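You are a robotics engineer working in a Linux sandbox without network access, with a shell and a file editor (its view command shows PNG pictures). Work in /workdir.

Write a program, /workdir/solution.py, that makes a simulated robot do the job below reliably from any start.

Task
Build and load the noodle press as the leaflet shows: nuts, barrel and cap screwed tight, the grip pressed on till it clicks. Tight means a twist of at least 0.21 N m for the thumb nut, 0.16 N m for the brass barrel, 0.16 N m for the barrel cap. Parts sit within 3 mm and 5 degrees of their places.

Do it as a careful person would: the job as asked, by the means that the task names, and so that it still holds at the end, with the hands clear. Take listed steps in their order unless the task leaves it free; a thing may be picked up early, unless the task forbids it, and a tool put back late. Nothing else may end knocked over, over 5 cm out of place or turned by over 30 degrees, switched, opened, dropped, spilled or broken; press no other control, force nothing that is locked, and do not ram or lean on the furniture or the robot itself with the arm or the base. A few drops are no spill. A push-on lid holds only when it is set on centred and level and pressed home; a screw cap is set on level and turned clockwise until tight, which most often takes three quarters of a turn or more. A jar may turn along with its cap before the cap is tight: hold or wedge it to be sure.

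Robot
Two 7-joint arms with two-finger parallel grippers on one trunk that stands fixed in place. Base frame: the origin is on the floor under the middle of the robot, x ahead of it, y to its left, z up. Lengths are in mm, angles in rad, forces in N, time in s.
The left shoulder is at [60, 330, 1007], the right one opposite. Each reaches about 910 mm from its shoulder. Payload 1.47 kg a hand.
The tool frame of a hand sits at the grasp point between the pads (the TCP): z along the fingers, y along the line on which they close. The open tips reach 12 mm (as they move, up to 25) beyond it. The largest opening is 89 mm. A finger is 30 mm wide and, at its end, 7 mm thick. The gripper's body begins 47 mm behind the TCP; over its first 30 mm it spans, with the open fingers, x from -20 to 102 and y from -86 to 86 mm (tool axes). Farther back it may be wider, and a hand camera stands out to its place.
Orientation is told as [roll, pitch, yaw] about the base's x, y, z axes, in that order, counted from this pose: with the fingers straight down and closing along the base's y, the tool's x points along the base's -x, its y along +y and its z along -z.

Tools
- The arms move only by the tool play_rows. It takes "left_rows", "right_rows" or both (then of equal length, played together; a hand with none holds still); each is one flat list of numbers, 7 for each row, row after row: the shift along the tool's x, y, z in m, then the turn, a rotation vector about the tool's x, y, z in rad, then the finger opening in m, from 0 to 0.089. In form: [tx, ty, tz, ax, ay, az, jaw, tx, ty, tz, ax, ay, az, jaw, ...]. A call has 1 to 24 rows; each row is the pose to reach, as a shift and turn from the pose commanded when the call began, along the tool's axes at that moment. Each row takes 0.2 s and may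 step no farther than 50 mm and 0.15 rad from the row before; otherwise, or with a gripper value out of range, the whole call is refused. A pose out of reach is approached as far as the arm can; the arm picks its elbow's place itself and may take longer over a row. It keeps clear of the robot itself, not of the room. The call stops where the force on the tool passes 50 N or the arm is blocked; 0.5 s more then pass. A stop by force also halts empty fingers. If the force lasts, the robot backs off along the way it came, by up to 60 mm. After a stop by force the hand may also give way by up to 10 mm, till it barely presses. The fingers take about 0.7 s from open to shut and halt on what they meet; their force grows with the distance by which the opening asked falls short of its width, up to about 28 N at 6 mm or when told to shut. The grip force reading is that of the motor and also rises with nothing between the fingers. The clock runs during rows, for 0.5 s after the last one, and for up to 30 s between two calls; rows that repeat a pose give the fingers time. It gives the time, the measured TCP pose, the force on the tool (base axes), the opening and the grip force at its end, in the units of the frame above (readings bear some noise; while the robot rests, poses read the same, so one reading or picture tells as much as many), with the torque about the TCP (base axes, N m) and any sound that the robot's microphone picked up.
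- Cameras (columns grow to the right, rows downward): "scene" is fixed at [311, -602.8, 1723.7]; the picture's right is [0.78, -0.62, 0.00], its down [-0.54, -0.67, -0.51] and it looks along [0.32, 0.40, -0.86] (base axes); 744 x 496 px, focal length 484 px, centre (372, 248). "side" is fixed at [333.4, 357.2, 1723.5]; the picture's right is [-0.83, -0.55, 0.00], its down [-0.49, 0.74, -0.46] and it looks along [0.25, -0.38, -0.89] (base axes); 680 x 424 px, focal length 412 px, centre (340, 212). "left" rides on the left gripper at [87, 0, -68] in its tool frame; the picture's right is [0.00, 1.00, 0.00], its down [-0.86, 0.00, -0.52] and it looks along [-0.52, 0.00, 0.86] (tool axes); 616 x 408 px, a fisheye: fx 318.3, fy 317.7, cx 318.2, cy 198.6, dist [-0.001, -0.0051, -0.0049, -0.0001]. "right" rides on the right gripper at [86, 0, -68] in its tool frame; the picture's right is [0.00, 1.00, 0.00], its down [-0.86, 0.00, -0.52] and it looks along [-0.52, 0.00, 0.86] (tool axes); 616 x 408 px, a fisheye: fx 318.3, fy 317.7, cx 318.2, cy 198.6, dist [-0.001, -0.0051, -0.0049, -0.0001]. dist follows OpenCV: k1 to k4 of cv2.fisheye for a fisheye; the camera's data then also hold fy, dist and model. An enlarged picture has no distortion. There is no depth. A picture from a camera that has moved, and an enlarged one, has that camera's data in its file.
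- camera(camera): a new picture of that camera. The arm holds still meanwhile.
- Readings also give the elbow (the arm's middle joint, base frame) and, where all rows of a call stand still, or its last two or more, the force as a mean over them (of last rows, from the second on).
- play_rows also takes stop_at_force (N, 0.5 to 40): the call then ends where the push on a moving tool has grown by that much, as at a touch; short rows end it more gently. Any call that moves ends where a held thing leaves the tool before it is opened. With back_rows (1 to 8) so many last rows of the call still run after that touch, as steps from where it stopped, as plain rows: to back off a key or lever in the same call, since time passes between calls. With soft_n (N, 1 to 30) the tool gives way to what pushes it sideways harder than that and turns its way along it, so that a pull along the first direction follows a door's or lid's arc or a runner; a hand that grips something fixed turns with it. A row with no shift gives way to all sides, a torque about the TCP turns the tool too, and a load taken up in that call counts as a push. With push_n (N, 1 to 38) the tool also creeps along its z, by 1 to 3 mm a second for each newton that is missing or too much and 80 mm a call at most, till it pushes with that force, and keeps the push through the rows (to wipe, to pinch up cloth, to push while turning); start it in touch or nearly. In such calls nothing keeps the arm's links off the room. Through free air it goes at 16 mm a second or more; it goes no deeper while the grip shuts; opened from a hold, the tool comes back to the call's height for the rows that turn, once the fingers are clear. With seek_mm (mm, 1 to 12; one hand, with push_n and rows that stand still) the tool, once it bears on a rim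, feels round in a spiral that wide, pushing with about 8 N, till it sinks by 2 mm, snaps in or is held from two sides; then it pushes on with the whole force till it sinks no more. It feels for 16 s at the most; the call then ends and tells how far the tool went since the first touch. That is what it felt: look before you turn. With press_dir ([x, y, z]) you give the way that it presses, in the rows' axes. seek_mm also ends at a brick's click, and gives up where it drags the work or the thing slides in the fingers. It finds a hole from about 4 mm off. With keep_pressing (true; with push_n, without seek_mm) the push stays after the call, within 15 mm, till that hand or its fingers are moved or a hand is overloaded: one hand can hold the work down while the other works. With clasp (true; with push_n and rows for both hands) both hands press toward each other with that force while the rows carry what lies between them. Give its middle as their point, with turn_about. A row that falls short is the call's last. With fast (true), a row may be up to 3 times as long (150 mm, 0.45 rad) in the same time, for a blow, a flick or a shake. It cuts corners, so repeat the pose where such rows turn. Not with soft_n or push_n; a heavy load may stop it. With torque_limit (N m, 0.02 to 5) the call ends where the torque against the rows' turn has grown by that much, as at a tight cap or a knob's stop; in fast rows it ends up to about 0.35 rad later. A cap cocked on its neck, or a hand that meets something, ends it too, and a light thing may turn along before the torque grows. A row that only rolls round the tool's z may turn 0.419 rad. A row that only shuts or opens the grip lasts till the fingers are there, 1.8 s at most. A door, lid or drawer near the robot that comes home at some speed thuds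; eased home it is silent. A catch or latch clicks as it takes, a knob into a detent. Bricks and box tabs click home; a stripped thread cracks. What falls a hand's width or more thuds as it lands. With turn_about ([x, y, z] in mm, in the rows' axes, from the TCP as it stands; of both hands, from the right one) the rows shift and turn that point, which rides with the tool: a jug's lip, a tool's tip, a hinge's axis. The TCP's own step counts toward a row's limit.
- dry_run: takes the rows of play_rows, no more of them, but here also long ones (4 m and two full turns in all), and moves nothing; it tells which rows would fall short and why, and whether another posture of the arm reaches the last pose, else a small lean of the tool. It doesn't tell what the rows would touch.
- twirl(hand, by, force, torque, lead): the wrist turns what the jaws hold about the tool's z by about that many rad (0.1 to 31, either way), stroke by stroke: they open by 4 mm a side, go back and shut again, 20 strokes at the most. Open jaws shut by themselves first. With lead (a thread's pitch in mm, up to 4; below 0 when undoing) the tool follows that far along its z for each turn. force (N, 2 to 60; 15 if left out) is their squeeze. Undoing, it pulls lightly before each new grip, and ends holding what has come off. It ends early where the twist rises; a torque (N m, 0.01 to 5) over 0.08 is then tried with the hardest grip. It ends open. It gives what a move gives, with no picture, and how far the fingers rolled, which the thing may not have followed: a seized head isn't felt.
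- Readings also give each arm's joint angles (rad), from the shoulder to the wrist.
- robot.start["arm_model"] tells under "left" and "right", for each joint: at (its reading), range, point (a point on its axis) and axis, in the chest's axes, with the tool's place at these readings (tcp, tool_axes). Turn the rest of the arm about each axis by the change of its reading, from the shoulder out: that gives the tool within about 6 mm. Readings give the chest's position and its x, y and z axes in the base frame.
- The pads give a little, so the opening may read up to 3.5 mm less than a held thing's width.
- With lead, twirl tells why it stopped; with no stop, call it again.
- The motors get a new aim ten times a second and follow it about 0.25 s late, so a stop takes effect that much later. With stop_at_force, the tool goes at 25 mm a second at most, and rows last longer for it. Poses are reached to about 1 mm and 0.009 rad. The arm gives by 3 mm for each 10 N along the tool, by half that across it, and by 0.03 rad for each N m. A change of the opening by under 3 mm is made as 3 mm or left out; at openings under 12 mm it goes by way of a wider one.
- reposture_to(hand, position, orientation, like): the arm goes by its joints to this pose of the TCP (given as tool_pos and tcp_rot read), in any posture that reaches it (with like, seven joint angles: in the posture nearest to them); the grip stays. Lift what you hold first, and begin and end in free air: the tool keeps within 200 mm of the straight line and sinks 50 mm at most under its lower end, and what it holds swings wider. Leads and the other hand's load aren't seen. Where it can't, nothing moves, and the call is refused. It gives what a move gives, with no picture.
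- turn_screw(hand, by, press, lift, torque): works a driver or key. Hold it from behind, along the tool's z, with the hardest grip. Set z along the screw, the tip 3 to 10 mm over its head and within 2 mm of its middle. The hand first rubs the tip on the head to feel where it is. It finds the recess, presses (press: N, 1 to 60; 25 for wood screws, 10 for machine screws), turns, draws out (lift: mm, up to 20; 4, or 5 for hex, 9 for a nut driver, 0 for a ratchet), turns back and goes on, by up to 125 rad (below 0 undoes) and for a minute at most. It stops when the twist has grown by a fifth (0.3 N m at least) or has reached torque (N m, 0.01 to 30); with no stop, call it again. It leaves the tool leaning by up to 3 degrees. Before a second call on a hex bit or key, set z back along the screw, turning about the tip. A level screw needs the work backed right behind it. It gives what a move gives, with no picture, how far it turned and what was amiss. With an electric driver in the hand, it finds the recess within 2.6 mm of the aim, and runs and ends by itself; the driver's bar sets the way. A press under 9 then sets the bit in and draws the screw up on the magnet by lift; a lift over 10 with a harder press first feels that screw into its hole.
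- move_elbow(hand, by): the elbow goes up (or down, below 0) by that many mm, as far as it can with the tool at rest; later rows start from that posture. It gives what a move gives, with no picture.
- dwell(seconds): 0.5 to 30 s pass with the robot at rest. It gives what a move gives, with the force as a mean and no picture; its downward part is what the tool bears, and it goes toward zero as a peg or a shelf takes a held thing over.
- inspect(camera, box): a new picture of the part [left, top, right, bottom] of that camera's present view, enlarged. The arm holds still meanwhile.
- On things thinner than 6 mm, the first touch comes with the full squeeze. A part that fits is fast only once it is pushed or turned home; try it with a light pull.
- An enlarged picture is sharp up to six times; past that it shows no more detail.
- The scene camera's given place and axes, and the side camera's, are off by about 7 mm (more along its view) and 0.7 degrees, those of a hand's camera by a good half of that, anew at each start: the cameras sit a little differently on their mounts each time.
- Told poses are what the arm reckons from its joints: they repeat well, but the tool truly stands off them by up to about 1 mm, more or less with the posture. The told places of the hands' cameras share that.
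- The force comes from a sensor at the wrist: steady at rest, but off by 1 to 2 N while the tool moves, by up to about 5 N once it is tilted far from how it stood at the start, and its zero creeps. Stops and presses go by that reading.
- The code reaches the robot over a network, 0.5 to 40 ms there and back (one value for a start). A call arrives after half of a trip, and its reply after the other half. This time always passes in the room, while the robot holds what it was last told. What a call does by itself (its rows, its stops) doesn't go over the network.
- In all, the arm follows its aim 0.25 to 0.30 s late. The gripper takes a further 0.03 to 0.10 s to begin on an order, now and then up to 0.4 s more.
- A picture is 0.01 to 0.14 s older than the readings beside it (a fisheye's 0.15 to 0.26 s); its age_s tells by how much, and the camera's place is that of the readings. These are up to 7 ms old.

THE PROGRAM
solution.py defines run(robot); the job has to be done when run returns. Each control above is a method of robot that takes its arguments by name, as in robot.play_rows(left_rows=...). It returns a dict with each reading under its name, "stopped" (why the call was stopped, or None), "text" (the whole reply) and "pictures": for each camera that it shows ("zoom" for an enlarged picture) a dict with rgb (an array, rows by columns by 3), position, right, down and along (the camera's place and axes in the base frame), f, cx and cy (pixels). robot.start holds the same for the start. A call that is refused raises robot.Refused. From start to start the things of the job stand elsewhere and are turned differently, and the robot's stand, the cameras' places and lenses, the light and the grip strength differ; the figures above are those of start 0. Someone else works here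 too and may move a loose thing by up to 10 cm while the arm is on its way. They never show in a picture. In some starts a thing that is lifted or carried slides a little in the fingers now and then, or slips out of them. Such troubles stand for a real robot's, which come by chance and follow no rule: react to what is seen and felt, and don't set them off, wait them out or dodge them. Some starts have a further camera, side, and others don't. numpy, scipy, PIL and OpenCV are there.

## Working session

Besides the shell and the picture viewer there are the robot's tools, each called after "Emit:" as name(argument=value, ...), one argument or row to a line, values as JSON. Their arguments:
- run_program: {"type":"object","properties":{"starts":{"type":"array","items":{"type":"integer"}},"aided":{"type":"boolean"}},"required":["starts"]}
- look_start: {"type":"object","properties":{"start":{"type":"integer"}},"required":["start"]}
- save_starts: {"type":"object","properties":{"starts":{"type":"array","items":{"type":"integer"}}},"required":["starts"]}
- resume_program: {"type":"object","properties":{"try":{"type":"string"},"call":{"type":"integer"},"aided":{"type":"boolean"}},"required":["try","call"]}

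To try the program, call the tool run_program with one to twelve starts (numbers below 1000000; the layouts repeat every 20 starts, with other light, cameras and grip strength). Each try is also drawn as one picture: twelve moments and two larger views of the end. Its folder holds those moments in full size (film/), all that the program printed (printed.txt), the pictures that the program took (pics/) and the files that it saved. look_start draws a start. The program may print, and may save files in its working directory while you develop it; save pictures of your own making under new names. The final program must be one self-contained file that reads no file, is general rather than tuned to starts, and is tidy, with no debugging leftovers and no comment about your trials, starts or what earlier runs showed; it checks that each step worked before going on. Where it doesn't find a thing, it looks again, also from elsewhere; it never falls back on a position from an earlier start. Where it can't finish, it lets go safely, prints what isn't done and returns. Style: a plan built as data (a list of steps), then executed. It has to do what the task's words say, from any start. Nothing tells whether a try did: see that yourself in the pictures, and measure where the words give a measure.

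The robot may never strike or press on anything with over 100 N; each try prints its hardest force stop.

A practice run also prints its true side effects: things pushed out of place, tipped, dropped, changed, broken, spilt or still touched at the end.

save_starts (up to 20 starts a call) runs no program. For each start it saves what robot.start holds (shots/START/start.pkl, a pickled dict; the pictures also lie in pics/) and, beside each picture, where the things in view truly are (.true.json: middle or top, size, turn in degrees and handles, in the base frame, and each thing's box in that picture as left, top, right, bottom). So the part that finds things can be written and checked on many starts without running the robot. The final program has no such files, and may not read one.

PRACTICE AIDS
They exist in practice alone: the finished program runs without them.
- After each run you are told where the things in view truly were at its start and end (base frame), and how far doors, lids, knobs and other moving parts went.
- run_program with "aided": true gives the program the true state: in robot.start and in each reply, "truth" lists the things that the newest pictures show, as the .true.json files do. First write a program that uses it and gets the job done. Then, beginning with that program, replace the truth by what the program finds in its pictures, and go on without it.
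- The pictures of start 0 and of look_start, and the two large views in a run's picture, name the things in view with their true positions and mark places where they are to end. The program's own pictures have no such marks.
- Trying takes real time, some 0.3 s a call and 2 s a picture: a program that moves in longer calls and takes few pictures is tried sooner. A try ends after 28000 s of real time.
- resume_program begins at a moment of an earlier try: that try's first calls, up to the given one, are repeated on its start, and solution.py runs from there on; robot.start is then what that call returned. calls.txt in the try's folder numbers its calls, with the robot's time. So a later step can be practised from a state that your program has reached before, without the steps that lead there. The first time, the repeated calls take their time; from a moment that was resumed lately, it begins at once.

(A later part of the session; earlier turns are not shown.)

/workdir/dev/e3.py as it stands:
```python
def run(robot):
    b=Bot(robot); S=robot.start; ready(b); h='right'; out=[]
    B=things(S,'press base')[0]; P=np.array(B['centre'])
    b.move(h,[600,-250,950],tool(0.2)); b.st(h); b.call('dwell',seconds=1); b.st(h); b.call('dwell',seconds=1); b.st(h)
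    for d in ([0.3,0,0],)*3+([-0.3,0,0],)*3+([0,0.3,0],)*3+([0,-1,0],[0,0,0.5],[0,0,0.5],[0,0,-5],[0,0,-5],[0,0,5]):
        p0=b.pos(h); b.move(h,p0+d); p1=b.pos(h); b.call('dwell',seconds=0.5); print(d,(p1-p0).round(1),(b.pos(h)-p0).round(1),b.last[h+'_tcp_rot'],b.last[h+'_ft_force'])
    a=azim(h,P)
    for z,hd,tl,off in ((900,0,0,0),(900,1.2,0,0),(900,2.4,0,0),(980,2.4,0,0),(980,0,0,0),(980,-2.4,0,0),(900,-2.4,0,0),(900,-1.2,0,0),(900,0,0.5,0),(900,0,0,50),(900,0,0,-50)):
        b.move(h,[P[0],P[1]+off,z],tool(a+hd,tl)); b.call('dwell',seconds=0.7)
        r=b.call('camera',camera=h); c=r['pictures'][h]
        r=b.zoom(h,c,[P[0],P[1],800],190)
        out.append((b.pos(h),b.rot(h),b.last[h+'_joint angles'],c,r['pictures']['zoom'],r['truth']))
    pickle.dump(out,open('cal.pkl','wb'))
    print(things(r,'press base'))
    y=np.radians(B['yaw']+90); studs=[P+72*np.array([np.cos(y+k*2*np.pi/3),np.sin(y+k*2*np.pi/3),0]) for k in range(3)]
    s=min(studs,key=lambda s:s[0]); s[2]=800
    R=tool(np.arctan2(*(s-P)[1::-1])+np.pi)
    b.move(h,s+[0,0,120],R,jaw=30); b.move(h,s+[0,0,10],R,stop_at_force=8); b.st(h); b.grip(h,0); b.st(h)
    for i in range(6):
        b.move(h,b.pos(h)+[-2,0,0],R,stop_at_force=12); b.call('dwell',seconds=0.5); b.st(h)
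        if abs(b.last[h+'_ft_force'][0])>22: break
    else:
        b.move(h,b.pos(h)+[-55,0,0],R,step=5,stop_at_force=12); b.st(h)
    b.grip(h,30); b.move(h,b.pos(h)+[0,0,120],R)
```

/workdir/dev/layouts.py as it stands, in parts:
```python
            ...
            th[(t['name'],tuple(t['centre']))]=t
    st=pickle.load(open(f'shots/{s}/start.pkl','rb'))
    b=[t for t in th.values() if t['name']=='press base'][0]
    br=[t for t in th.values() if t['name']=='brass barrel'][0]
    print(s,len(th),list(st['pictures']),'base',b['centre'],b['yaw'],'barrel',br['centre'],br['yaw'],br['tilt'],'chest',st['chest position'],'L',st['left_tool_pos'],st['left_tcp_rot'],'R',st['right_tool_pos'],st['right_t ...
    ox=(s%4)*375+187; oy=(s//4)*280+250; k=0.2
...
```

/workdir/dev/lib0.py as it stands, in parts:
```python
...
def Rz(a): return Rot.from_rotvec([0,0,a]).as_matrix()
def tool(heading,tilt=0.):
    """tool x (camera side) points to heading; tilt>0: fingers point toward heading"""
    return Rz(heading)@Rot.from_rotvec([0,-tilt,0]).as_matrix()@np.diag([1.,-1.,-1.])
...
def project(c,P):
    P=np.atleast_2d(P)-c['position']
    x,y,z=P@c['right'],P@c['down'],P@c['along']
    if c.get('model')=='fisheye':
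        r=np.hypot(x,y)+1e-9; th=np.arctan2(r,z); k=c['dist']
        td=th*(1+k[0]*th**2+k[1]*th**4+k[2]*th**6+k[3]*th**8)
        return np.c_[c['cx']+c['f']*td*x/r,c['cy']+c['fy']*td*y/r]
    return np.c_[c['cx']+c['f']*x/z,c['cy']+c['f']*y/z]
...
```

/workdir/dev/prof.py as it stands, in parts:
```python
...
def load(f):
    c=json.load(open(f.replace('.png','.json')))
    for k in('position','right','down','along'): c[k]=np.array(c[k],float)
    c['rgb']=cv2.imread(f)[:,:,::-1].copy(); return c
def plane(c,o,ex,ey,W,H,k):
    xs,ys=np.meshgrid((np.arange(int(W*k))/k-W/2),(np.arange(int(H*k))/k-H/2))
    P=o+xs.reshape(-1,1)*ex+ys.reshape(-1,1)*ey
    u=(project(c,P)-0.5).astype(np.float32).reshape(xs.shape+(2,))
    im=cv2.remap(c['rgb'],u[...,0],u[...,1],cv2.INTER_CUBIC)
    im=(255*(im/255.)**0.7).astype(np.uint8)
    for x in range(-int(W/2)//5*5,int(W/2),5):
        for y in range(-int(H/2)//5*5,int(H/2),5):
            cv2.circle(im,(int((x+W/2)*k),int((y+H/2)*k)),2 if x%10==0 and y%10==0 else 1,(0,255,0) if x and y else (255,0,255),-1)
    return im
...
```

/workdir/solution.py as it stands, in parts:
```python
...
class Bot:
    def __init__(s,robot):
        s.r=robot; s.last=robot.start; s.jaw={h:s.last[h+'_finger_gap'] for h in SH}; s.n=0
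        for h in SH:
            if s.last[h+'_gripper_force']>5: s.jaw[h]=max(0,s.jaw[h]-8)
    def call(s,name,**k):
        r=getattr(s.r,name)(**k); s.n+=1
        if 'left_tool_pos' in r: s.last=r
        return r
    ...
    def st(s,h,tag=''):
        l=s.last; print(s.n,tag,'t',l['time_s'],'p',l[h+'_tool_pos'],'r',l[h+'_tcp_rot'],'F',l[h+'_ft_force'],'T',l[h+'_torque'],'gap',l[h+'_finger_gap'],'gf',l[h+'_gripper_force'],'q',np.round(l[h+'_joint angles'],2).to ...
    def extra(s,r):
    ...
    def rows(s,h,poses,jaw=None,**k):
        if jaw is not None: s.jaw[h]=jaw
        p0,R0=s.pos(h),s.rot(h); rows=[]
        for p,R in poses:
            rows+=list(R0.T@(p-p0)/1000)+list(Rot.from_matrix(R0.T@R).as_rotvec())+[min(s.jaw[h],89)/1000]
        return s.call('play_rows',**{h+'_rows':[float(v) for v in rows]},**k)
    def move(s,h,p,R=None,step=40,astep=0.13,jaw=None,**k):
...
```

View /tmp/a.png

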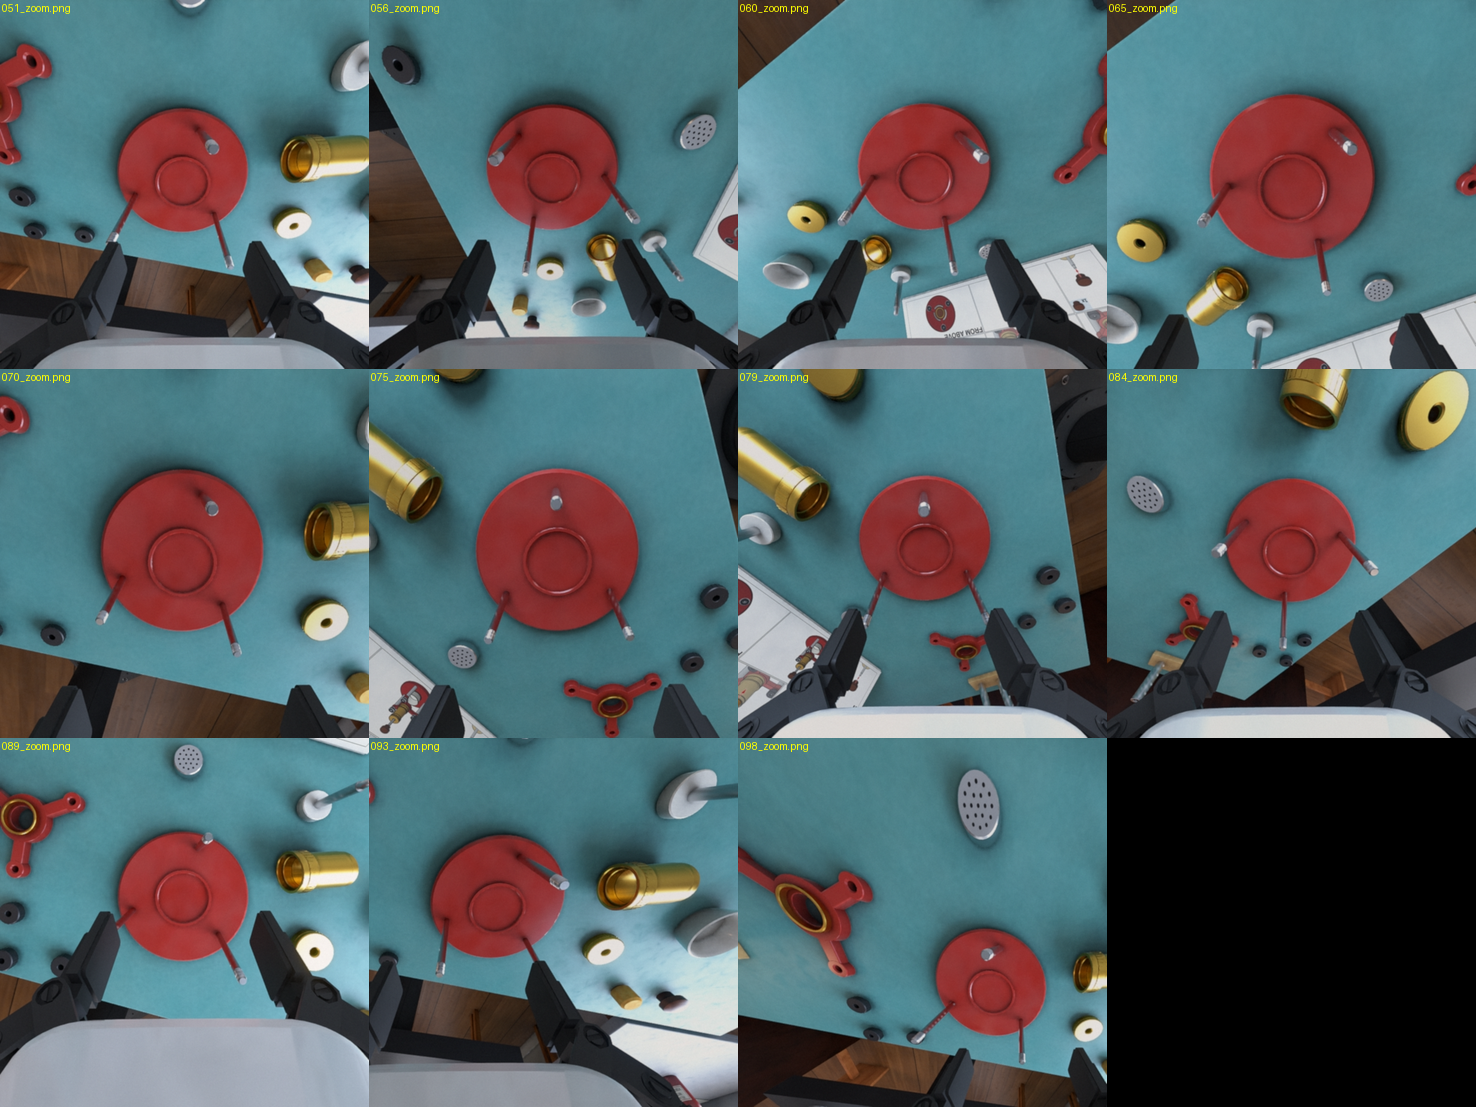

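```bash
cd /workdir; cat > dev/top.py <<'EOF'
import sys; sys.path.insert(0,'dev')
from lib0 import *
ims=[]
for s in range(20):
    S=pickle.load(open(f'shots/{s}/start.pkl','rb')); c=S['pictures']['scene']
    print(s,c['position'],c['f'],S['pictures']['side']['position'],S['pictures']['right']['f'],S['pictures']['right']['rgb'].shape,S['pictures']['left']['rgb'].shape,S['pictures']['left'].get('model'))
    k=5.
    ys,xs=np.meshgrid(700-np.arange(372)*k,1300-np.arange(290)*k)
    u=project(c,np.c_[xs.ravel(),ys.ravel(),np.full(xs.size,740)]).astype(np.float32).reshape(xs.shape+(2,))
    im=cv2.remap(c['rgb'],u[...,0],u[...,1],cv2.INTER_LINEAR)
    for y in (330,-330): cv2.circle(im,(int((700-y)/k),int(1240/k)),int(715/k),(255,255,0),1); cv2.circle(im,(int((700-y)/k),int(1240/k)),3,(255,255,0),-1)
    cv2.putText(im,str(s),(5,20),0,0.7,(0,255,0),2); ims.append(im)
cv2.imwrite('/tmp/a.png',np.vstack([np.hstack(ims[i:i+4]) for i in range(0,20,4)])[:,:,::-1])
EOF
python3 dev/top.py
```

```text
0 [ 311.  -602.8 1723.7] 484.5 [ 333.4  357.2 1723.5] 318.3 (408, 616, 3) (408, 616, 3) fisheye
1 [ 696.9   -3.6 1697.4] 415.3 [ 568.9  513.9 2300. ] 318.3 (408, 616, 3) (408, 616, 3) fisheye
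2 [ 389.5  500.2 1577.7] 532.8 [ 316.  -824.3 1578.1] 318.3 (408, 616, 3) (408, 616, 3) fisheye
3 [ 405.6  417.2 1676.8] 466.1 [ 375.  -893.  1820.4] 318.3 (408, 616, 3) (408, 616, 3) fisheye
4 [ 416.7  883.8 1816.7] 681.4 [ 963.3  462.5 1660.9] 318.3 (408, 616, 3) (408, 616, 3) fisheye
5 [ 497.  -720.  1563.7] 481.4 [ 787.4  522.2 1563.8] 318.3 (408, 616, 3) (408, 616, 3) fisheye
6 [ 334.7 1289.  1904.8] 681.4 [ 461.5  686.3 1476.9] 318.3 (408, 616, 3) (408, 616, 3) fisheye
7 [ 537.4 -781.9 1502.5] 461.3 [ 440.5  638.9 1502.5] 318.3 (408, 616, 3) (408, 616, 3) fisheye
8 [ 467.6  545.2 1529.1] 575.7 [ 490.5 -884.8 1529.4] 318.3 (408, 616, 3) (408, 616, 3) fisheye
9 [ 433.1 -587.8 1640.1] 479.7 [ 414.3  531.6 1639. ] 318.3 (408, 616, 3) (408, 616, 3) fisheye
10 [ 231.2 -841.  1517.5] 505.4 [ 159.7  545.2 1803.7] 318.3 (408, 616, 3) (408, 616, 3) fisheye
11 [ 322.7  689.3 1750.6] 681.4 [ 884.6  846.6 1595.1] 318.3 (408, 616, 3) (408, 616, 3) fisheye
12 [ 482.5 -626.2 1656.9] 552.0 [ 513.7  603.4 1656.5] 318.3 (408, 616, 3) (408, 616, 3) fisheye
13 [ 417.8 -767.  1684.8] 483.3 [ 224.8  724.1 1939.7] 318.3 (408, 616, 3) (408, 616, 3) fisheye
14 [ 836.7  195.6 1516.1] 531.0 [-193.1 -881.4 1516.1] 318.3 (408, 616, 3) (408, 616, 3) fisheye
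15 [ 388.4  487.6 1692.7] 491.4 [ 388. -577. 1693.] 318.3 (408, 616, 3) (408, 616, 3) fisheye
16 [ 508.7 -784.8 1501.1] 494.7 [ 224.4  648.1 1742.7] 318.3 (408, 616, 3) (408, 616, 3) fisheye
17 [ 508.5  127.4 1651.6] 505.0 [ 577.9  611.1 2220.4] 318.3 (408, 616, 3) (408, 616, 3) fisheye
18 [ 148.8 -586.1 1772.6] 634.4 [  569.6 -1021.9  2048.9] 318.3 (408, 616, 3) (408, 616, 3) fisheye
19 [ 353.6 -883.3 1453.7] 500.1 [ 298.4  540.4 1453.8] 318.3 (408, 616, 3) (408, 616, 3) fisheye
```

View /tmp/a.png

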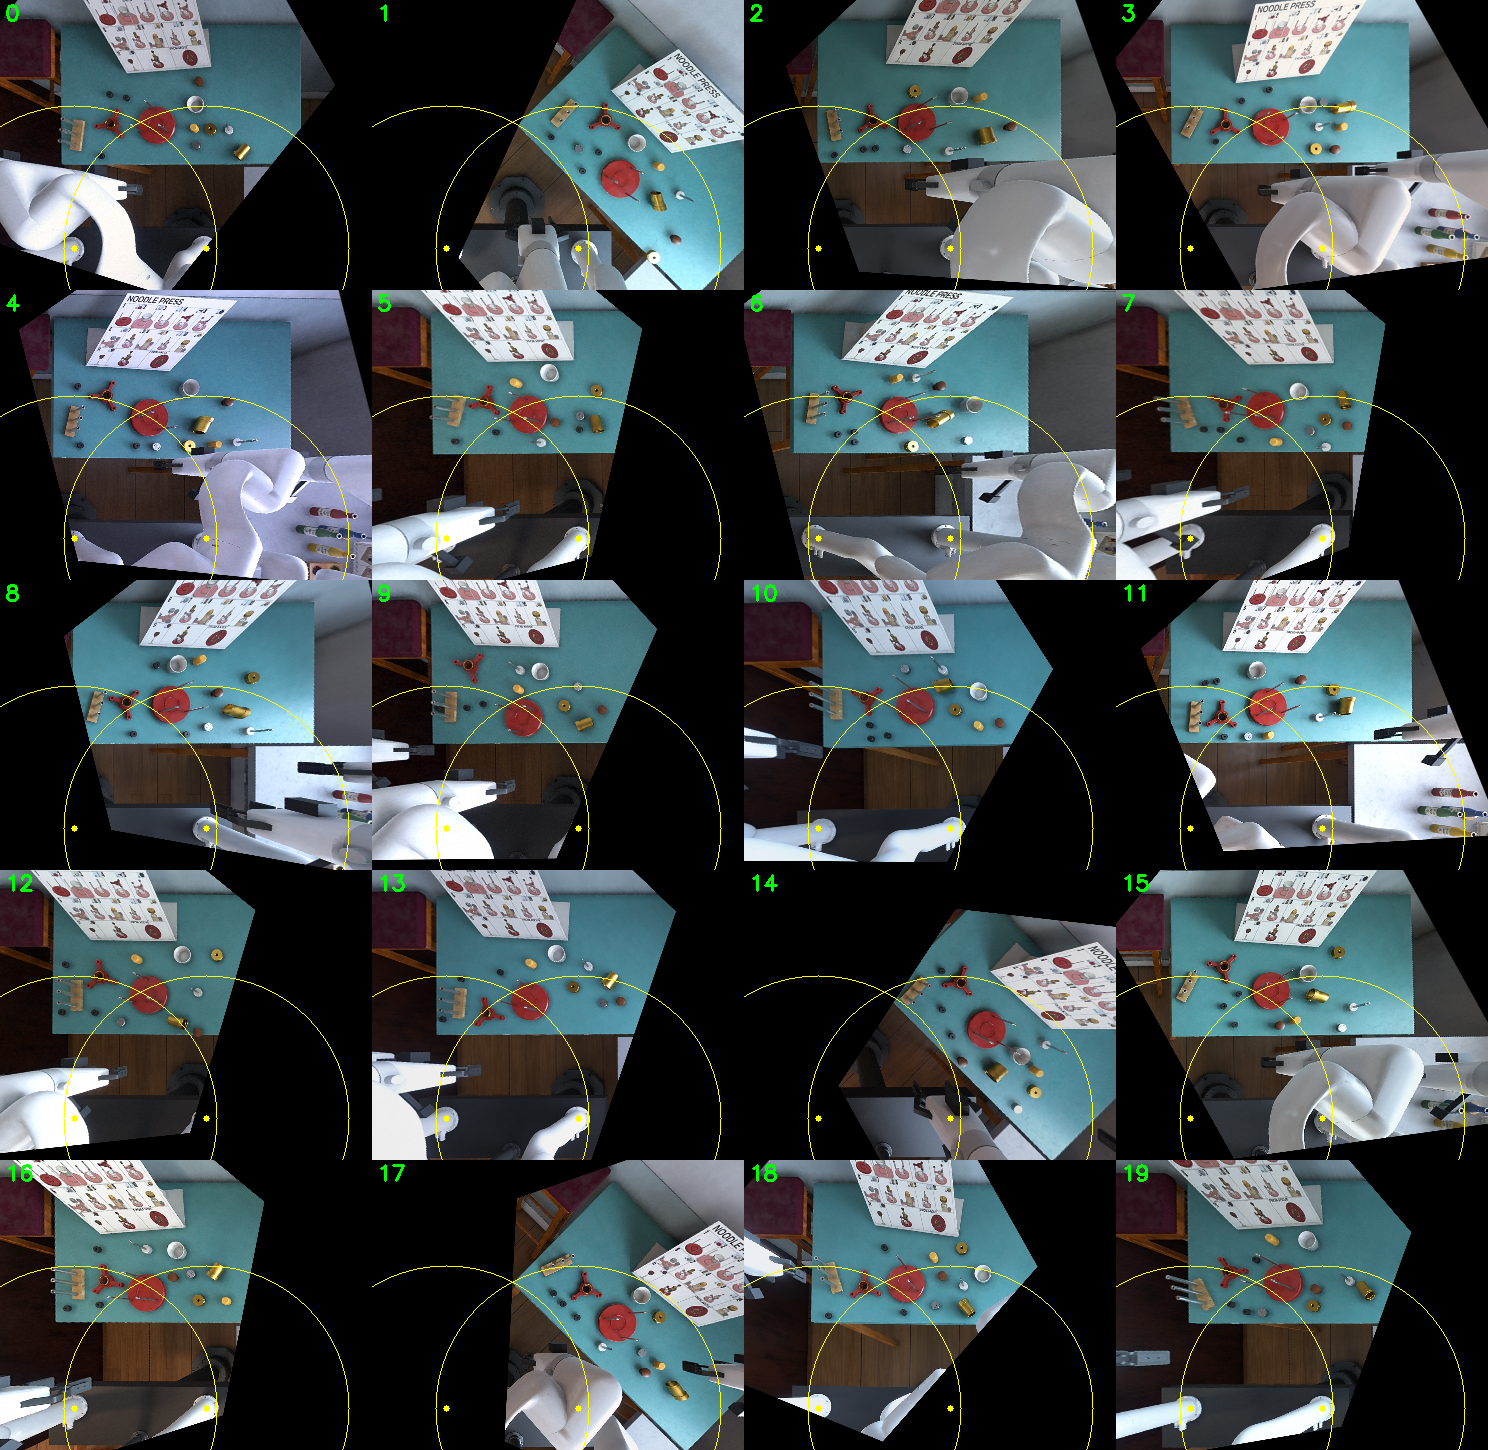

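```bash
cd /workdir; cat > /tmp/g.py <<'EOF'
import sys; sys.path.insert(0,'dev')
from prof import *
S=pickle.load(open('shots/0/start.pkl','rb')); c=S['pictures']['side']
Q=np.array([620,200,1250.]); v=Q-c['position']; v/=np.linalg.norm(v)
hd=np.arctan2(v[1],v[0]); t1=np.pi-np.arctan2(-v[2],np.hypot(v[0],v[1])); R=tool(hd,t1)
a=plane(load('runs/004_start0/pics/188_zoom.png'),Q-R[:,2]*100,R[:,1],R[:,2],240,280,3)
R2=R@Rz(np.pi/2)
b=plane(load('runs/004_start0/pics/190_zoom.png'),Q-R[:,2]*100,R2[:,0],R[:,2],240,280,3)
cv2.imwrite('/tmp/a.png',np.hstack([a,b])[:,:,::-1])
EOF
sed -i 's/2 if x%10==0 and y%10==0 else 1,/(2 if x%10==0 and y%10==0 else 1) if k>4 else (2 if x%50==0 and y%50==0 else 0),/' dev/prof.py; python3 /tmp/g.py
```

```text
(no output)
```

View /tmp/a.png

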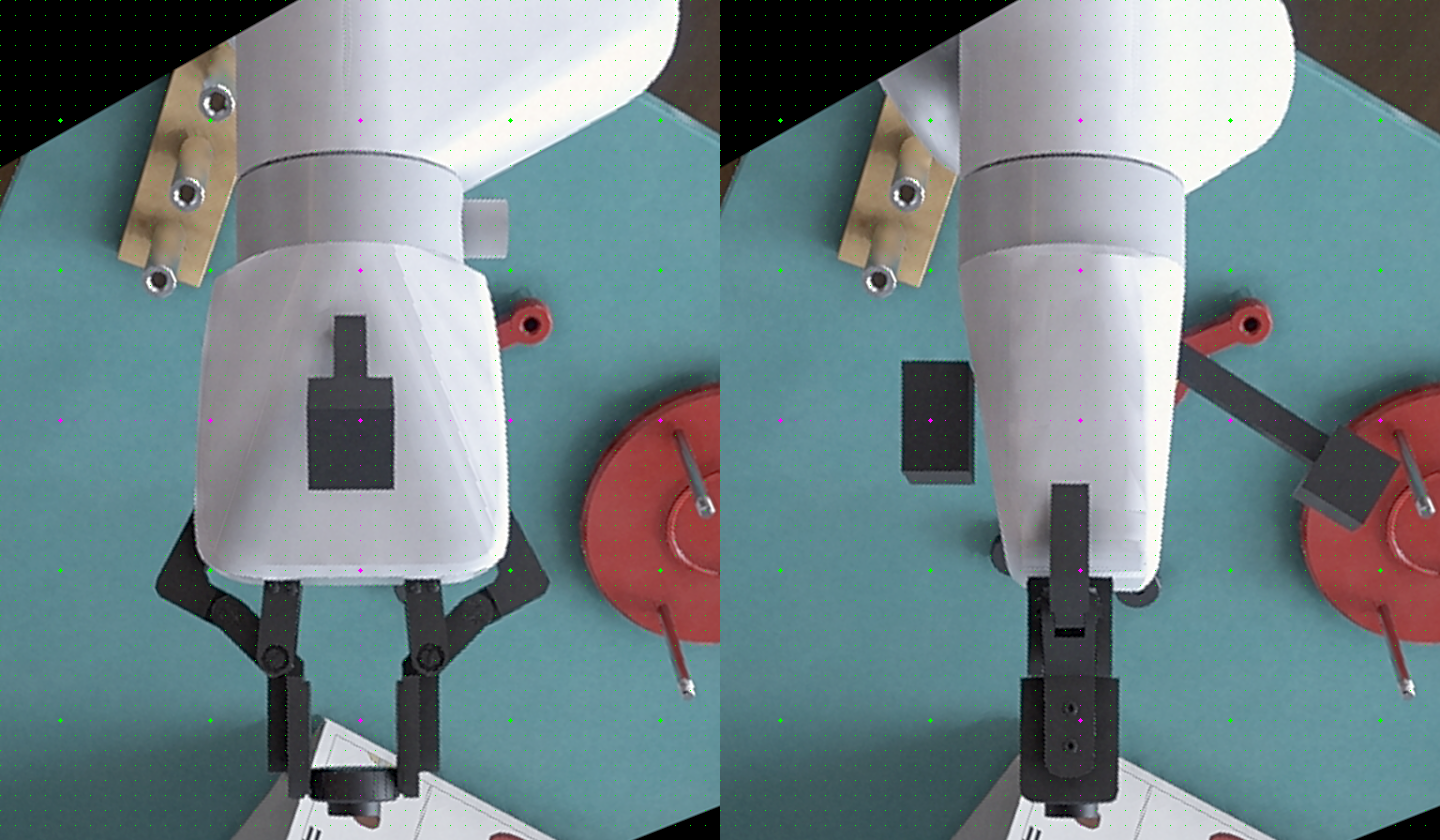

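```bash
mkdir -p /workdir/src; cd /workdir; cat > src/a_geometry.py <<'EOF'
"""Builds and loads the noodle press in the order of its leaflet.

Lengths are in mm, angles in rad, forces in N and twists in N m; places are in the base frame.
"""
import itertools
from dataclasses import dataclass, field, replace

import cv2
import numpy as np
from scipy import ndimage
from scipy.spatial.transform import Rotation

# ---------------------------------------------------------------- geometry

UP = np.array([0.0, 0.0, 1.0])
THIRD = 2 * np.pi / 3
rad = np.radians


class Trouble(Exception):
    """Something did not work out; the step may be tried again."""


def unit(v):
    return v / (np.linalg.norm(v, axis=-1, keepdims=True) + 1e-12)


def wrap(angle, period=2 * np.pi):
    return (angle + period / 2) % period - period / 2


def turn(vector):
    return Rotation.from_rotvec(vector).as_matrix()


def turn_vector(matrix):
    return Rotation.from_matrix(matrix).as_rotvec()


def level(angle):
    """The horizontal unit vector with this bearing."""
    return np.array([np.cos(angle), np.sin(angle), 0.0])


def bearing(v):
    return np.arctan2(v[1], v[0])


def flat(v):
    return v * (1.0, 1.0, 0.0)


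def span(v):
    """The horizontal length of a vector."""
    return np.hypot(v[..., 0], v[..., 1])


@dataclass(frozen=True, eq=False)
class Pose:
    """A place and a set of axes (the columns of R)."""
    p: np.ndarray
    R: np.ndarray = field(default_factory=lambda: np.eye(3))

    def __matmul__(self, other):
        return Pose(self.p + self.R @ other.p, self.R @ other.R)

    def inverse(self):
        return Pose(-self.R.T @ self.p, self.R.T)

    def outer(self, points):
        return np.asarray(points, float) @ self.R.T + self.p

    def inner(self, points):
        return (points - self.p) @ self.R

    def shifted(self, shift):
        return Pose(self.p + shift, self.R)

    def raised(self, height):
        return self.shifted(UP * height)

    def turned(self, vector, pivot=None):
        pivot = self.p if pivot is None else pivot
        matrix = turn(vector)
        return Pose(pivot + matrix @ (self.p - pivot), matrix @ self.R)


class Picture:
    """A camera picture with its projection."""

    def __init__(self, data):
        self.data = data
        self.rgb = data["rgb"]
        self.size = np.array(self.rgb.shape[1::-1])
        axes = np.column_stack([data["right"], data["down"], data["along"]])
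        self.pose = Pose(np.array(data["position"], float), Rotation.from_matrix(axes).as_matrix())
        self.focal = np.array([data["f"], data.get("fy", data["f"])])
        self.centre = np.array([data["cx"], data["cy"]]) - 0.5
        self.tool = None
        self.gap = None
        self._cache = {}

    def project(self, points):
        local = self.pose.inner(points)
        if self.data.get("model") == "fisheye":
            radius = span(local) + 1e-9
            angle = np.arctan2(radius, local[..., 2])
            scale = angle * np.polyval([*self.data["dist"][::-1], 1], np.minimum(angle, 1.4) ** 2) / radius
        else:
            scale = 1 / np.maximum(local[..., 2], 1e-3)
        return self.centre + self.focal * local[..., :2] * scale[..., None]

    def shows(self, pixels, margin=3):
        return np.all((pixels >= margin) & (pixels <= self.size - 1 - margin), axis=-1)

    def scale(self, point):
        """Pixels to the mm at that point."""
        return self.focal[0] / np.linalg.norm(point - self.pose.p)

    def tones(self, blur):
        """The picture on a scale on which equal contrasts give equal steps."""
        if ("tones", blur) not in self._cache:
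            tones = 100 * np.log(self.rgb.astype(np.float32) + 40)
            self._cache["tones", blur] = cv2.GaussianBlur(tones, (0, 0), blur)
        return self._cache["tones", blur]

    def edges(self, blur):
        """For each pixel, its edge strength (0 to 1) times the cosine and sine of twice the edge's angle."""
        if ("edges", blur) not in self._cache:
            tones = self.tones(blur)
            gain = 2.5 * np.hypot(blur, 1.0) / 8
            gx, gy = cv2.Sobel(tones, -1, 1, 0) * gain, cv2.Sobel(tones, -1, 0, 1) * gain
            doubled = np.dstack([(gx * gx - gy * gy).mean(2), 2 * (gx * gy).mean(2)])
            step = np.sqrt(np.hypot(doubled[..., 0], doubled[..., 1]))[..., None] + 1e-6
            self._cache["edges", blur] = (doubled / (step * (step + 14))).astype(np.float32)
        return self._cache["edges", blur]


def sample(image, pixels):
    """The image's values at pixel places of any shape (..., 2); zero outside it."""
    places = np.clip(pixels.reshape(-1, 2), -9, 30000).astype(np.float32)
    count = len(places)
    places = np.pad(places, ((0, -count % 256 or 256), (0, 0))).reshape(-1, 256, 2)
    values = cv2.remap(image, places, None, cv2.INTER_LINEAR)
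    return values.reshape(-1, *image.shape[2:])[:count].reshape(pixels.shape[:-1] + image.shape[2:])


EOF
cat > src/d_arm.py <<'EOF'
# ---------------------------------------------------------------- arms

OPEN = 89.0
PALM = 47.0
WRIST_BACK, WRIST_ASIDE = 247.0, 76.0
UPPER_ARM, FOREARM = 297.7, 351.2
STRETCH = 638.0
SWING = rad(150)
FINGERS_DOWN = np.diag([-1.0, 1.0, -1.0])


def fingertip(gap):
    """How far the fingertips stand beyond the TCP at this opening."""
    return np.sqrt(55.0 ** 2 - (gap / 2 - 8.9) ** 2) - 30.0


def hand_axes(heading, tilt=0.0):
    """Tool axes with the camera toward the heading and the fingers tilted from straight down toward it."""
    return turn(UP * heading) @ turn([0, -tilt, 0]) @ np.diag([1.0, -1.0, -1.0])


def heading_of(R):
    return bearing(R[:, 1]) + np.pi / 2


def tilt_of(R):
    return np.arctan2(R[2, 0], -R[2, 2])


def hand_boxes(gap):
    """The hand as boxes (low corner, high corner) in tool axes; the last two are the camera and its bracket."""
    side, tip = gap / 2, fingertip(gap)
    finger = [((-15.5, side, tip - 39), (15.5, side + 7.5, tip)),
              ((-8, side + 7, tip - 39), (8, side + 14, tip - 8)),
              ((-14, side + 2, tip - 53), (14, side + 17, tip - 39)),
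              ((-14, 14, -PALM), (14, side + 34, tip - 53)),
              ((-7, 50, -75), (7, 55 + 0.7 * side, -33 - 0.25 * side))]
    other = [((a[0], -b[1], a[2]), (b[0], -a[1], b[2])) for a, b in finger]
    body = [((-22, -52, -80), (32, 52, -PALM)), ((-38, -51, -150), (38, 51, -80)),
            ((-57, -28, -121), (-32, 28, -78)), ((36, -6, -127), (85, 6, -88)), ((74, -14, -99), (110, 14, -62))]
    return np.array(finger + other + body, float)


class Link:
    """The line to the robot, with its newest readings."""

    def __init__(self, robot):
        self.robot = robot
        self.readings = robot.start

    def call(self, name, **arguments):
        try:
            reply = getattr(self.robot, name)(**arguments)
        except self.robot.Refused as refusal:
            raise Trouble(f"{name} was refused: {refusal}") from None
        if "time_s" in reply and "left_tool_pos" in reply:
            self.readings = reply
        return reply

    def zoom(self, camera, lens, points, aspect=1.0):
        """An enlarged picture of the part of a camera's view that holds the points, or None if it has none of them."""
        pixels = lens.project(points)
        if not lens.shows(pixels).any():
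            return None
        low, high = np.maximum(pixels.min(0), 0), np.minimum(pixels.max(0), lens.size)
        half = np.array([aspect, 1.0]) * max(*((high - low) / (aspect, 1.0)), lens.size[0] / 6 / aspect) / 2
        half = np.minimum(half, lens.size / 2)
        middle = np.clip((low + high) / 2, half, lens.size - half)
        box = [int(round(v)) for v in (*(middle - half), *(middle + half))]
        return Picture(self.call("inspect", camera=camera, box=box)["pictures"]["zoom"])


class Arm:
    """One arm with its gripper and its camera."""

    def __init__(self, link, side):
        self.link, self.side = link, side
        start = link.robot.start
        model = start["arm_model"][side]
        self.shoulder = np.array(start["chest position"]) + np.array(model["point"][0]) @ np.array(start["chest axes"])
        self.roll_sign = np.sign(model["axis"][6][2])
        self.lens = Picture(start["pictures"][side])
        self.mount = self.pose.inverse() @ self.lens.pose
        self.mount_error = None
        self.jaw = self.gap
        self.aim = self.pose
        self.held = None
        self.hold = None
        self.parked = False

    def reading(self, name):
        return np.array(self.link.readings[f"{self.side}_{name}"], float)

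    @property
    def pose(self):
        axes = Rotation.from_euler("xyz", self.reading("tcp_rot")).as_matrix() @ FINGERS_DOWN
        return Pose(self.reading("tool_pos"), axes)

    @property
    def gap(self):
        return float(self.reading("finger_gap"))

    @property
    def force(self):
        return self.reading("ft_force")

    def azimuth(self, point):
        return bearing(point - self.shoulder)

    def wrist(self, pose):
        along = pose.R[:, 2]
        back = pose.p - WRIST_BACK * along
        outward = flat(back - self.shoulder)
        return back - WRIST_ASIDE * unit(outward - (outward @ along) * along)

    def elbow(self, pose):
        line = self.wrist(pose) - self.shoulder
        length = np.linalg.norm(line)
        line = line / length
        along = (length ** 2 + UPPER_ARM ** 2 - FOREARM ** 2) / (2 * length)
        return self.shoulder + along * line + np.sqrt(max(UPPER_ARM ** 2 - along ** 2, 0)) * unit(UP - line[2] * line)

    def slack(self, pose):
        """How much farther the arm could stretch at this pose."""
        return STRETCH - np.linalg.norm(self.wrist(pose) - self.shoulder)

    def swing(self, pose):
        """The hand's heading, counted from the way the arm points."""
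        return wrap(heading_of(pose.R) - self.azimuth(pose.p - WRIST_BACK * pose.R[:, 2]))

    def reaches(self, pose):
        return self.slack(pose) > 0 and span(self.wrist(pose) - self.shoulder) > 190 and abs(self.swing(pose)) < SWING

    def polar(self, pose, present=False):
        """A pose as azimuth, radius, height, heading counted from the azimuth, and tilt."""
        azimuth = self.azimuth(pose.p)
        near = self.roll_sign * self.reading("joint angles")[6] if present else self.swing(pose)
        heading = near + wrap(heading_of(pose.R) - azimuth - near)
        return np.array([azimuth, span(pose.p - self.shoulder), pose.p[2], heading, tilt_of(pose.R)])

    def from_polar(self, polar):
        """The inverse of polar(), drawn in toward the shoulder as far as the reach demands."""
        azimuth, radius, height, heading, tilt = polar
        pose = Pose(flat(self.shoulder) + radius * level(azimuth) + UP * height, hand_axes(azimuth + heading, tilt))
        for _ in range(3):
            pose = pose.shifted(min(self.slack(pose) + 4, 0) * level(azimuth))
        return pose

    def play(self, poses, jaw=None, **options):
        """Plays tool poses as rows; gives the reply of the last call."""
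        self.jaw = self.jaw if jaw is None else float(np.clip(jaw, 0, OPEN))
        self.parked = False
        for first in range(0, len(poses), 24):
            chunk, origin, rows = poses[first:first + 24], self.aim.inverse(), []
            for pose in chunk:
                step = origin @ pose
                rows += [*(step.p / 1000), *turn_vector(step.R), self.jaw / 1000]
            reply = self.link.call("play_rows", **{f"{self.side}_rows": [round(float(v), 7) for v in rows]}, **options)
            self.aim = chunk[-1]
            if reply["stopped"] or "push_n" in options or "soft_n" in options:
                self.resume()
                break
        return reply

    def resume(self):
        """Takes the aim from the readings after the robot has moved on its own account."""
        self.aim = self.pose

    def follow(self, way, speed=200.0, jaw=None, **options):
        """Moves along the poses of a way, easing in and out."""
        way = [self.aim, *way]
        cost = [max(np.linalg.norm(b.p - a.p) / (0.2 * speed), np.linalg.norm(turn_vector(a.R.T @ b.R)) / 0.14, 1e-6)
                for a, b in zip(way, way[1:])]
        marks = np.r_[0, np.cumsum(cost)]
        ramp = [0.25, 0.6] if speed > 60 else []
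        steps = ramp + [1.0] * max(int(np.ceil(marks[-1] - 2 * sum(ramp))), 0 if ramp else 1) + ramp[::-1]
        poses = []
        for at in np.interp(np.cumsum(steps) / sum(steps) * marks[-1], marks, np.arange(len(way))):
            index = min(int(at), len(way) - 2)
            a, b, share = way[index], way[index + 1], at - index
            poses.append(Pose(a.p + share * (b.p - a.p), a.R @ turn(share * turn_vector(a.R.T @ b.R))))
        return self.play(poses, jaw, **options)

    def go(self, *way, speed=200.0, jaw=None):
        """Moves through free air and makes sure that the hand got there."""
        reply = self.follow(way, speed, jaw)
        miss = way[-1].inverse() @ self.pose
        if reply["stopped"] or np.linalg.norm(miss.p) > 6 or np.linalg.norm(turn_vector(miss.R)) > 0.05:
            self.resume()
            raise Trouble(f"the {self.side} arm did not arrive: {reply['stopped'] or 'it fell short'}")

    def rest(self, rows=2, jaw=None):
        return self.play([self.aim] * rows, jaw)

    def camera_at(self, pose):
        """The hand camera's projection with the tool at this pose."""
        self.lens.pose = pose @ (self.mount_error or Pose(np.zeros(3))) @ self.mount
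        return self.lens

    def look(self, points):
        """An enlarged picture of the points from the hand camera, or None if they are out of its view."""
        tool = self.pose
        picture = self.link.zoom(self.side, self.camera_at(tool), points)
        if picture:
            picture.tool, picture.gap = Pose(picture.pose.p - tool.R @ self.mount.p, tool.R), self.gap
            if self.mount_error:
                picture.pose = picture.tool @ self.mount_error @ picture.tool.inverse() @ picture.pose
        return picture


EOF
cat > src/c_table.py <<'EOF'
# ---------------------------------------------------------------- the table

TABLE_HEIGHT = 740.0
LEAFLET_LEAN = rad(17)


def table_pixels(rgb):
    """Where a picture has the table's blue-green."""
    r, g, b = np.moveaxis(cv2.GaussianBlur(rgb.astype(np.float32), (0, 0), 1.0) + 8, -1, 0)
    return (g > 1.22 * r) & (b > 1.22 * r) & (b < 1.5 * g) & (g > 35)


class Table:
    """The table top and the leaflet on it, from a picture of a fixed camera."""
    CELL = 5.0

    def __init__(self, picture):
        self.z = TABLE_HEIGHT
        xs, ys = np.meshgrid(np.arange(-500, 1400, self.CELL), np.arange(-1400, 1400, self.CELL), indexing="ij")
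        places = np.dstack([xs, ys, np.full(xs.shape, self.z)])
        pixels = picture.project(places)
        seen = ndimage.binary_erosion(picture.shows(pixels), iterations=3)
        top = ndimage.binary_opening(sample(table_pixels(picture.rgb).astype(np.float32), pixels) > 0.5, iterations=2)
        labels, count = ndimage.label(top)
        if not count:
            raise Trouble("the table is not in view")
        top = labels == 1 + np.argmax(np.bincount(labels.ravel())[1:])
        self.outline = cv2.convexHull(places[top][:, :2].astype(np.float32))
        inside = places[top]
        rim = places[seen & top & ~ndimage.binary_erosion(ndimage.binary_fill_holes(top))]
        self.inward, self.front = self._front_edge(inside, rim)
        self.along = np.cross(UP, self.inward)
        self.ends = np.percentile(inside @ self.along, [0.05, 99.95])
        self.leaflet = self._leaflet(rim)

    @staticmethod
    def _front_edge(inside, rim):
        """The straight edge that faces the robot: its normal into the table, and its distance."""
        best = (-1, None, None)
        for angle in bearing(inside.mean(0)) + rad(np.arange(-50, 50, 0.5)):
            depth = rim @ level(angle)
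            front = np.percentile(depth, 2)
            best = max(best, (np.sum(abs(depth - front) < 7), angle, front), key=lambda b: b[0])
        return level(best[1]), best[2]

    def _leaflet(self, rim):
        """The leaflet's foot as a pose: x points into it, y along it."""
        depth = rim @ self.inward - self.front
        rim = rim[(depth > 300) & (depth < 600)]
        best = (0, 0.0, None)
        for angle in bearing(self.inward) + rad(np.arange(-20, 20.1, 1.0)) if len(rim) else ():
            depth = rim @ level(angle)
            near = abs(depth[:, None] - depth) < 6
            line = near[np.argmax(near.sum(1))]
            best = max(best, (line.sum(), angle, rim[line]), key=lambda b: b[0])
        if best[0] * self.CELL < 150:
            return None
        axes = turn(UP * best[1])
        return Pose(axes @ np.percentile(best[2] @ axes, [10, 90], axis=0).mean(0), axes)

    def margin(self, point):
        """How far inside the seen table top a point lies."""
        return cv2.pointPolygonTest(self.outline, (float(point[0]), float(point[1])), True)

    def place(self, depth, aside):
        """The points of the top at these distances behind the front edge and along it."""
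        return np.multiply.outer(self.front + depth, self.inward) + np.multiply.outer(aside, self.along) + UP * self.z

    def leaflet_distance(self, points):
        if self.leaflet is None:
            return np.full(len(points), np.inf)
        x, y, z = self.leaflet.inner(points).T
        return np.max([z * np.sin(LEAFLET_LEAN) - x * np.cos(LEAFLET_LEAN), abs(y) - 250, z - 300], axis=0)


EOF
cat > dev/build.sh <<'EOF'
#!/bin/bash
# usage: build.sh [extra files]  -> solution.py ; dev/sol.py is the importable core
cd /workdir; cat src/*.py > dev/sol.py; cat dev/sol.py "$@" > solution.py
EOF
chmod +x dev/build.sh; dev/build.sh; cat > dev/top.py <<'EOF'
import sys,pickle,time; sys.path.insert(0,'dev')
from sol import *
ims=[]
for s in [int(a) for a in sys.argv[1:]] or range(20):
    S=pickle.load(open(f'shots/{s}/start.pkl','rb')); c=Picture(S['pictures']['scene'])
    t0=time.time(); T=Table(c)
    print(s,np.degrees(bearing(T.inward)).round(1),T.front.round(),T.ends.round(),T.leaflet and ((T.leaflet.p@T.inward-T.front).round(),np.degrees(bearing(T.leaflet.R[:,0])).round()),round(time.time()-t0,2))
    k=7.
    ys,xs=np.meshgrid(700-np.arange(266)*k,1300-np.arange(207)*k)
    im=sample(c.rgb,c.project(np.dstack([xs,ys,np.full(xs.shape,740)]))).copy()
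    px=lambda p:(int((700-p[1])/k),int((1300-p[0])/k))
    cv2.polylines(im,[np.array([px(p[0]) for p in T.outline])],True,(0,255,0))
    cv2.line(im,px(T.place(0,T.ends[0])),px(T.place(0,T.ends[1])),(255,255,0))
    if T.leaflet: cv2.line(im,px(T.leaflet.outer([0,-210,0])),px(T.leaflet.outer([0,210,0])),(255,0,255),2)
    cv2.putText(im,str(s),(5,20),0,0.7,(0,255,0),2); ims.append(im)
cv2.imwrite('/tmp/a.png',np.vstack([np.hstack(ims[i:i+5]) for i in range(0,20,5)])[:,:,::-1])
EOF
python3 dev/top.py | sed 's/np.float64//g'
```

```text
0 0.1 479.0 [-803.  394.] ((468.0), (4.0)) 0.06
1 -44.9 490.0 [-783.  462.] ((452.0), (-47.0)) 0.04
2 0.2 491.0 [-889.  333.] ((478.0), (-3.0)) 0.05
3 0.3 484.0 [-771.  424.] ((419.0), (5.0)) 0.05
4 0.1 460.0 [-756.  444.] ((446.0), (-4.0)) 0.05
5 -0.1 485.0 [-639.  406.] ((458.0), (-0.0)) 0.05
6 -0.0 485.0 [-724.  471.] ((443.0), (-6.0)) 0.05
7 -0.2 494.0 [-636.  444.] ((437.0), (1.0)) 0.04
8 0.2 483.0 [-874.  337.] ((479.0), (-3.0)) 0.04
9 -0.1 485.0 [-709.  406.] ((484.0), (-2.0)) 0.04
10 1.0 464.0 [-844.  301.] ((464.0), (-0.0)) 0.04
11 -0.0 490.0 [-779.  431.] ((447.0), (-2.0)) 0.04
12 -0.5 481.0 [-556.  446.] ((464.0), (-1.0)) 0.04
13 0.3 478.0 [-810.  377.] ((478.0), (-3.0)) 0.04
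14 -45.0 481.0 [-704.  491.] ((459.0), (-43.0)) 0.04
15 0.6 469.0 [-794.  418.] ((458.0), (-4.0)) 0.04
16 -0.2 494.0 [-607.  428.] ((450.0), (4.0)) 0.04
17 -44.6 490.0 [-731.  481.] ((471.0), (-39.0)) 0.05
18 -1.2 483.0 [-737.  378.] ((465.0), (-8.0)) 0.04
19 0.2 484.0 [-768.  342.] ((480.0), (3.0)) 0.04
```

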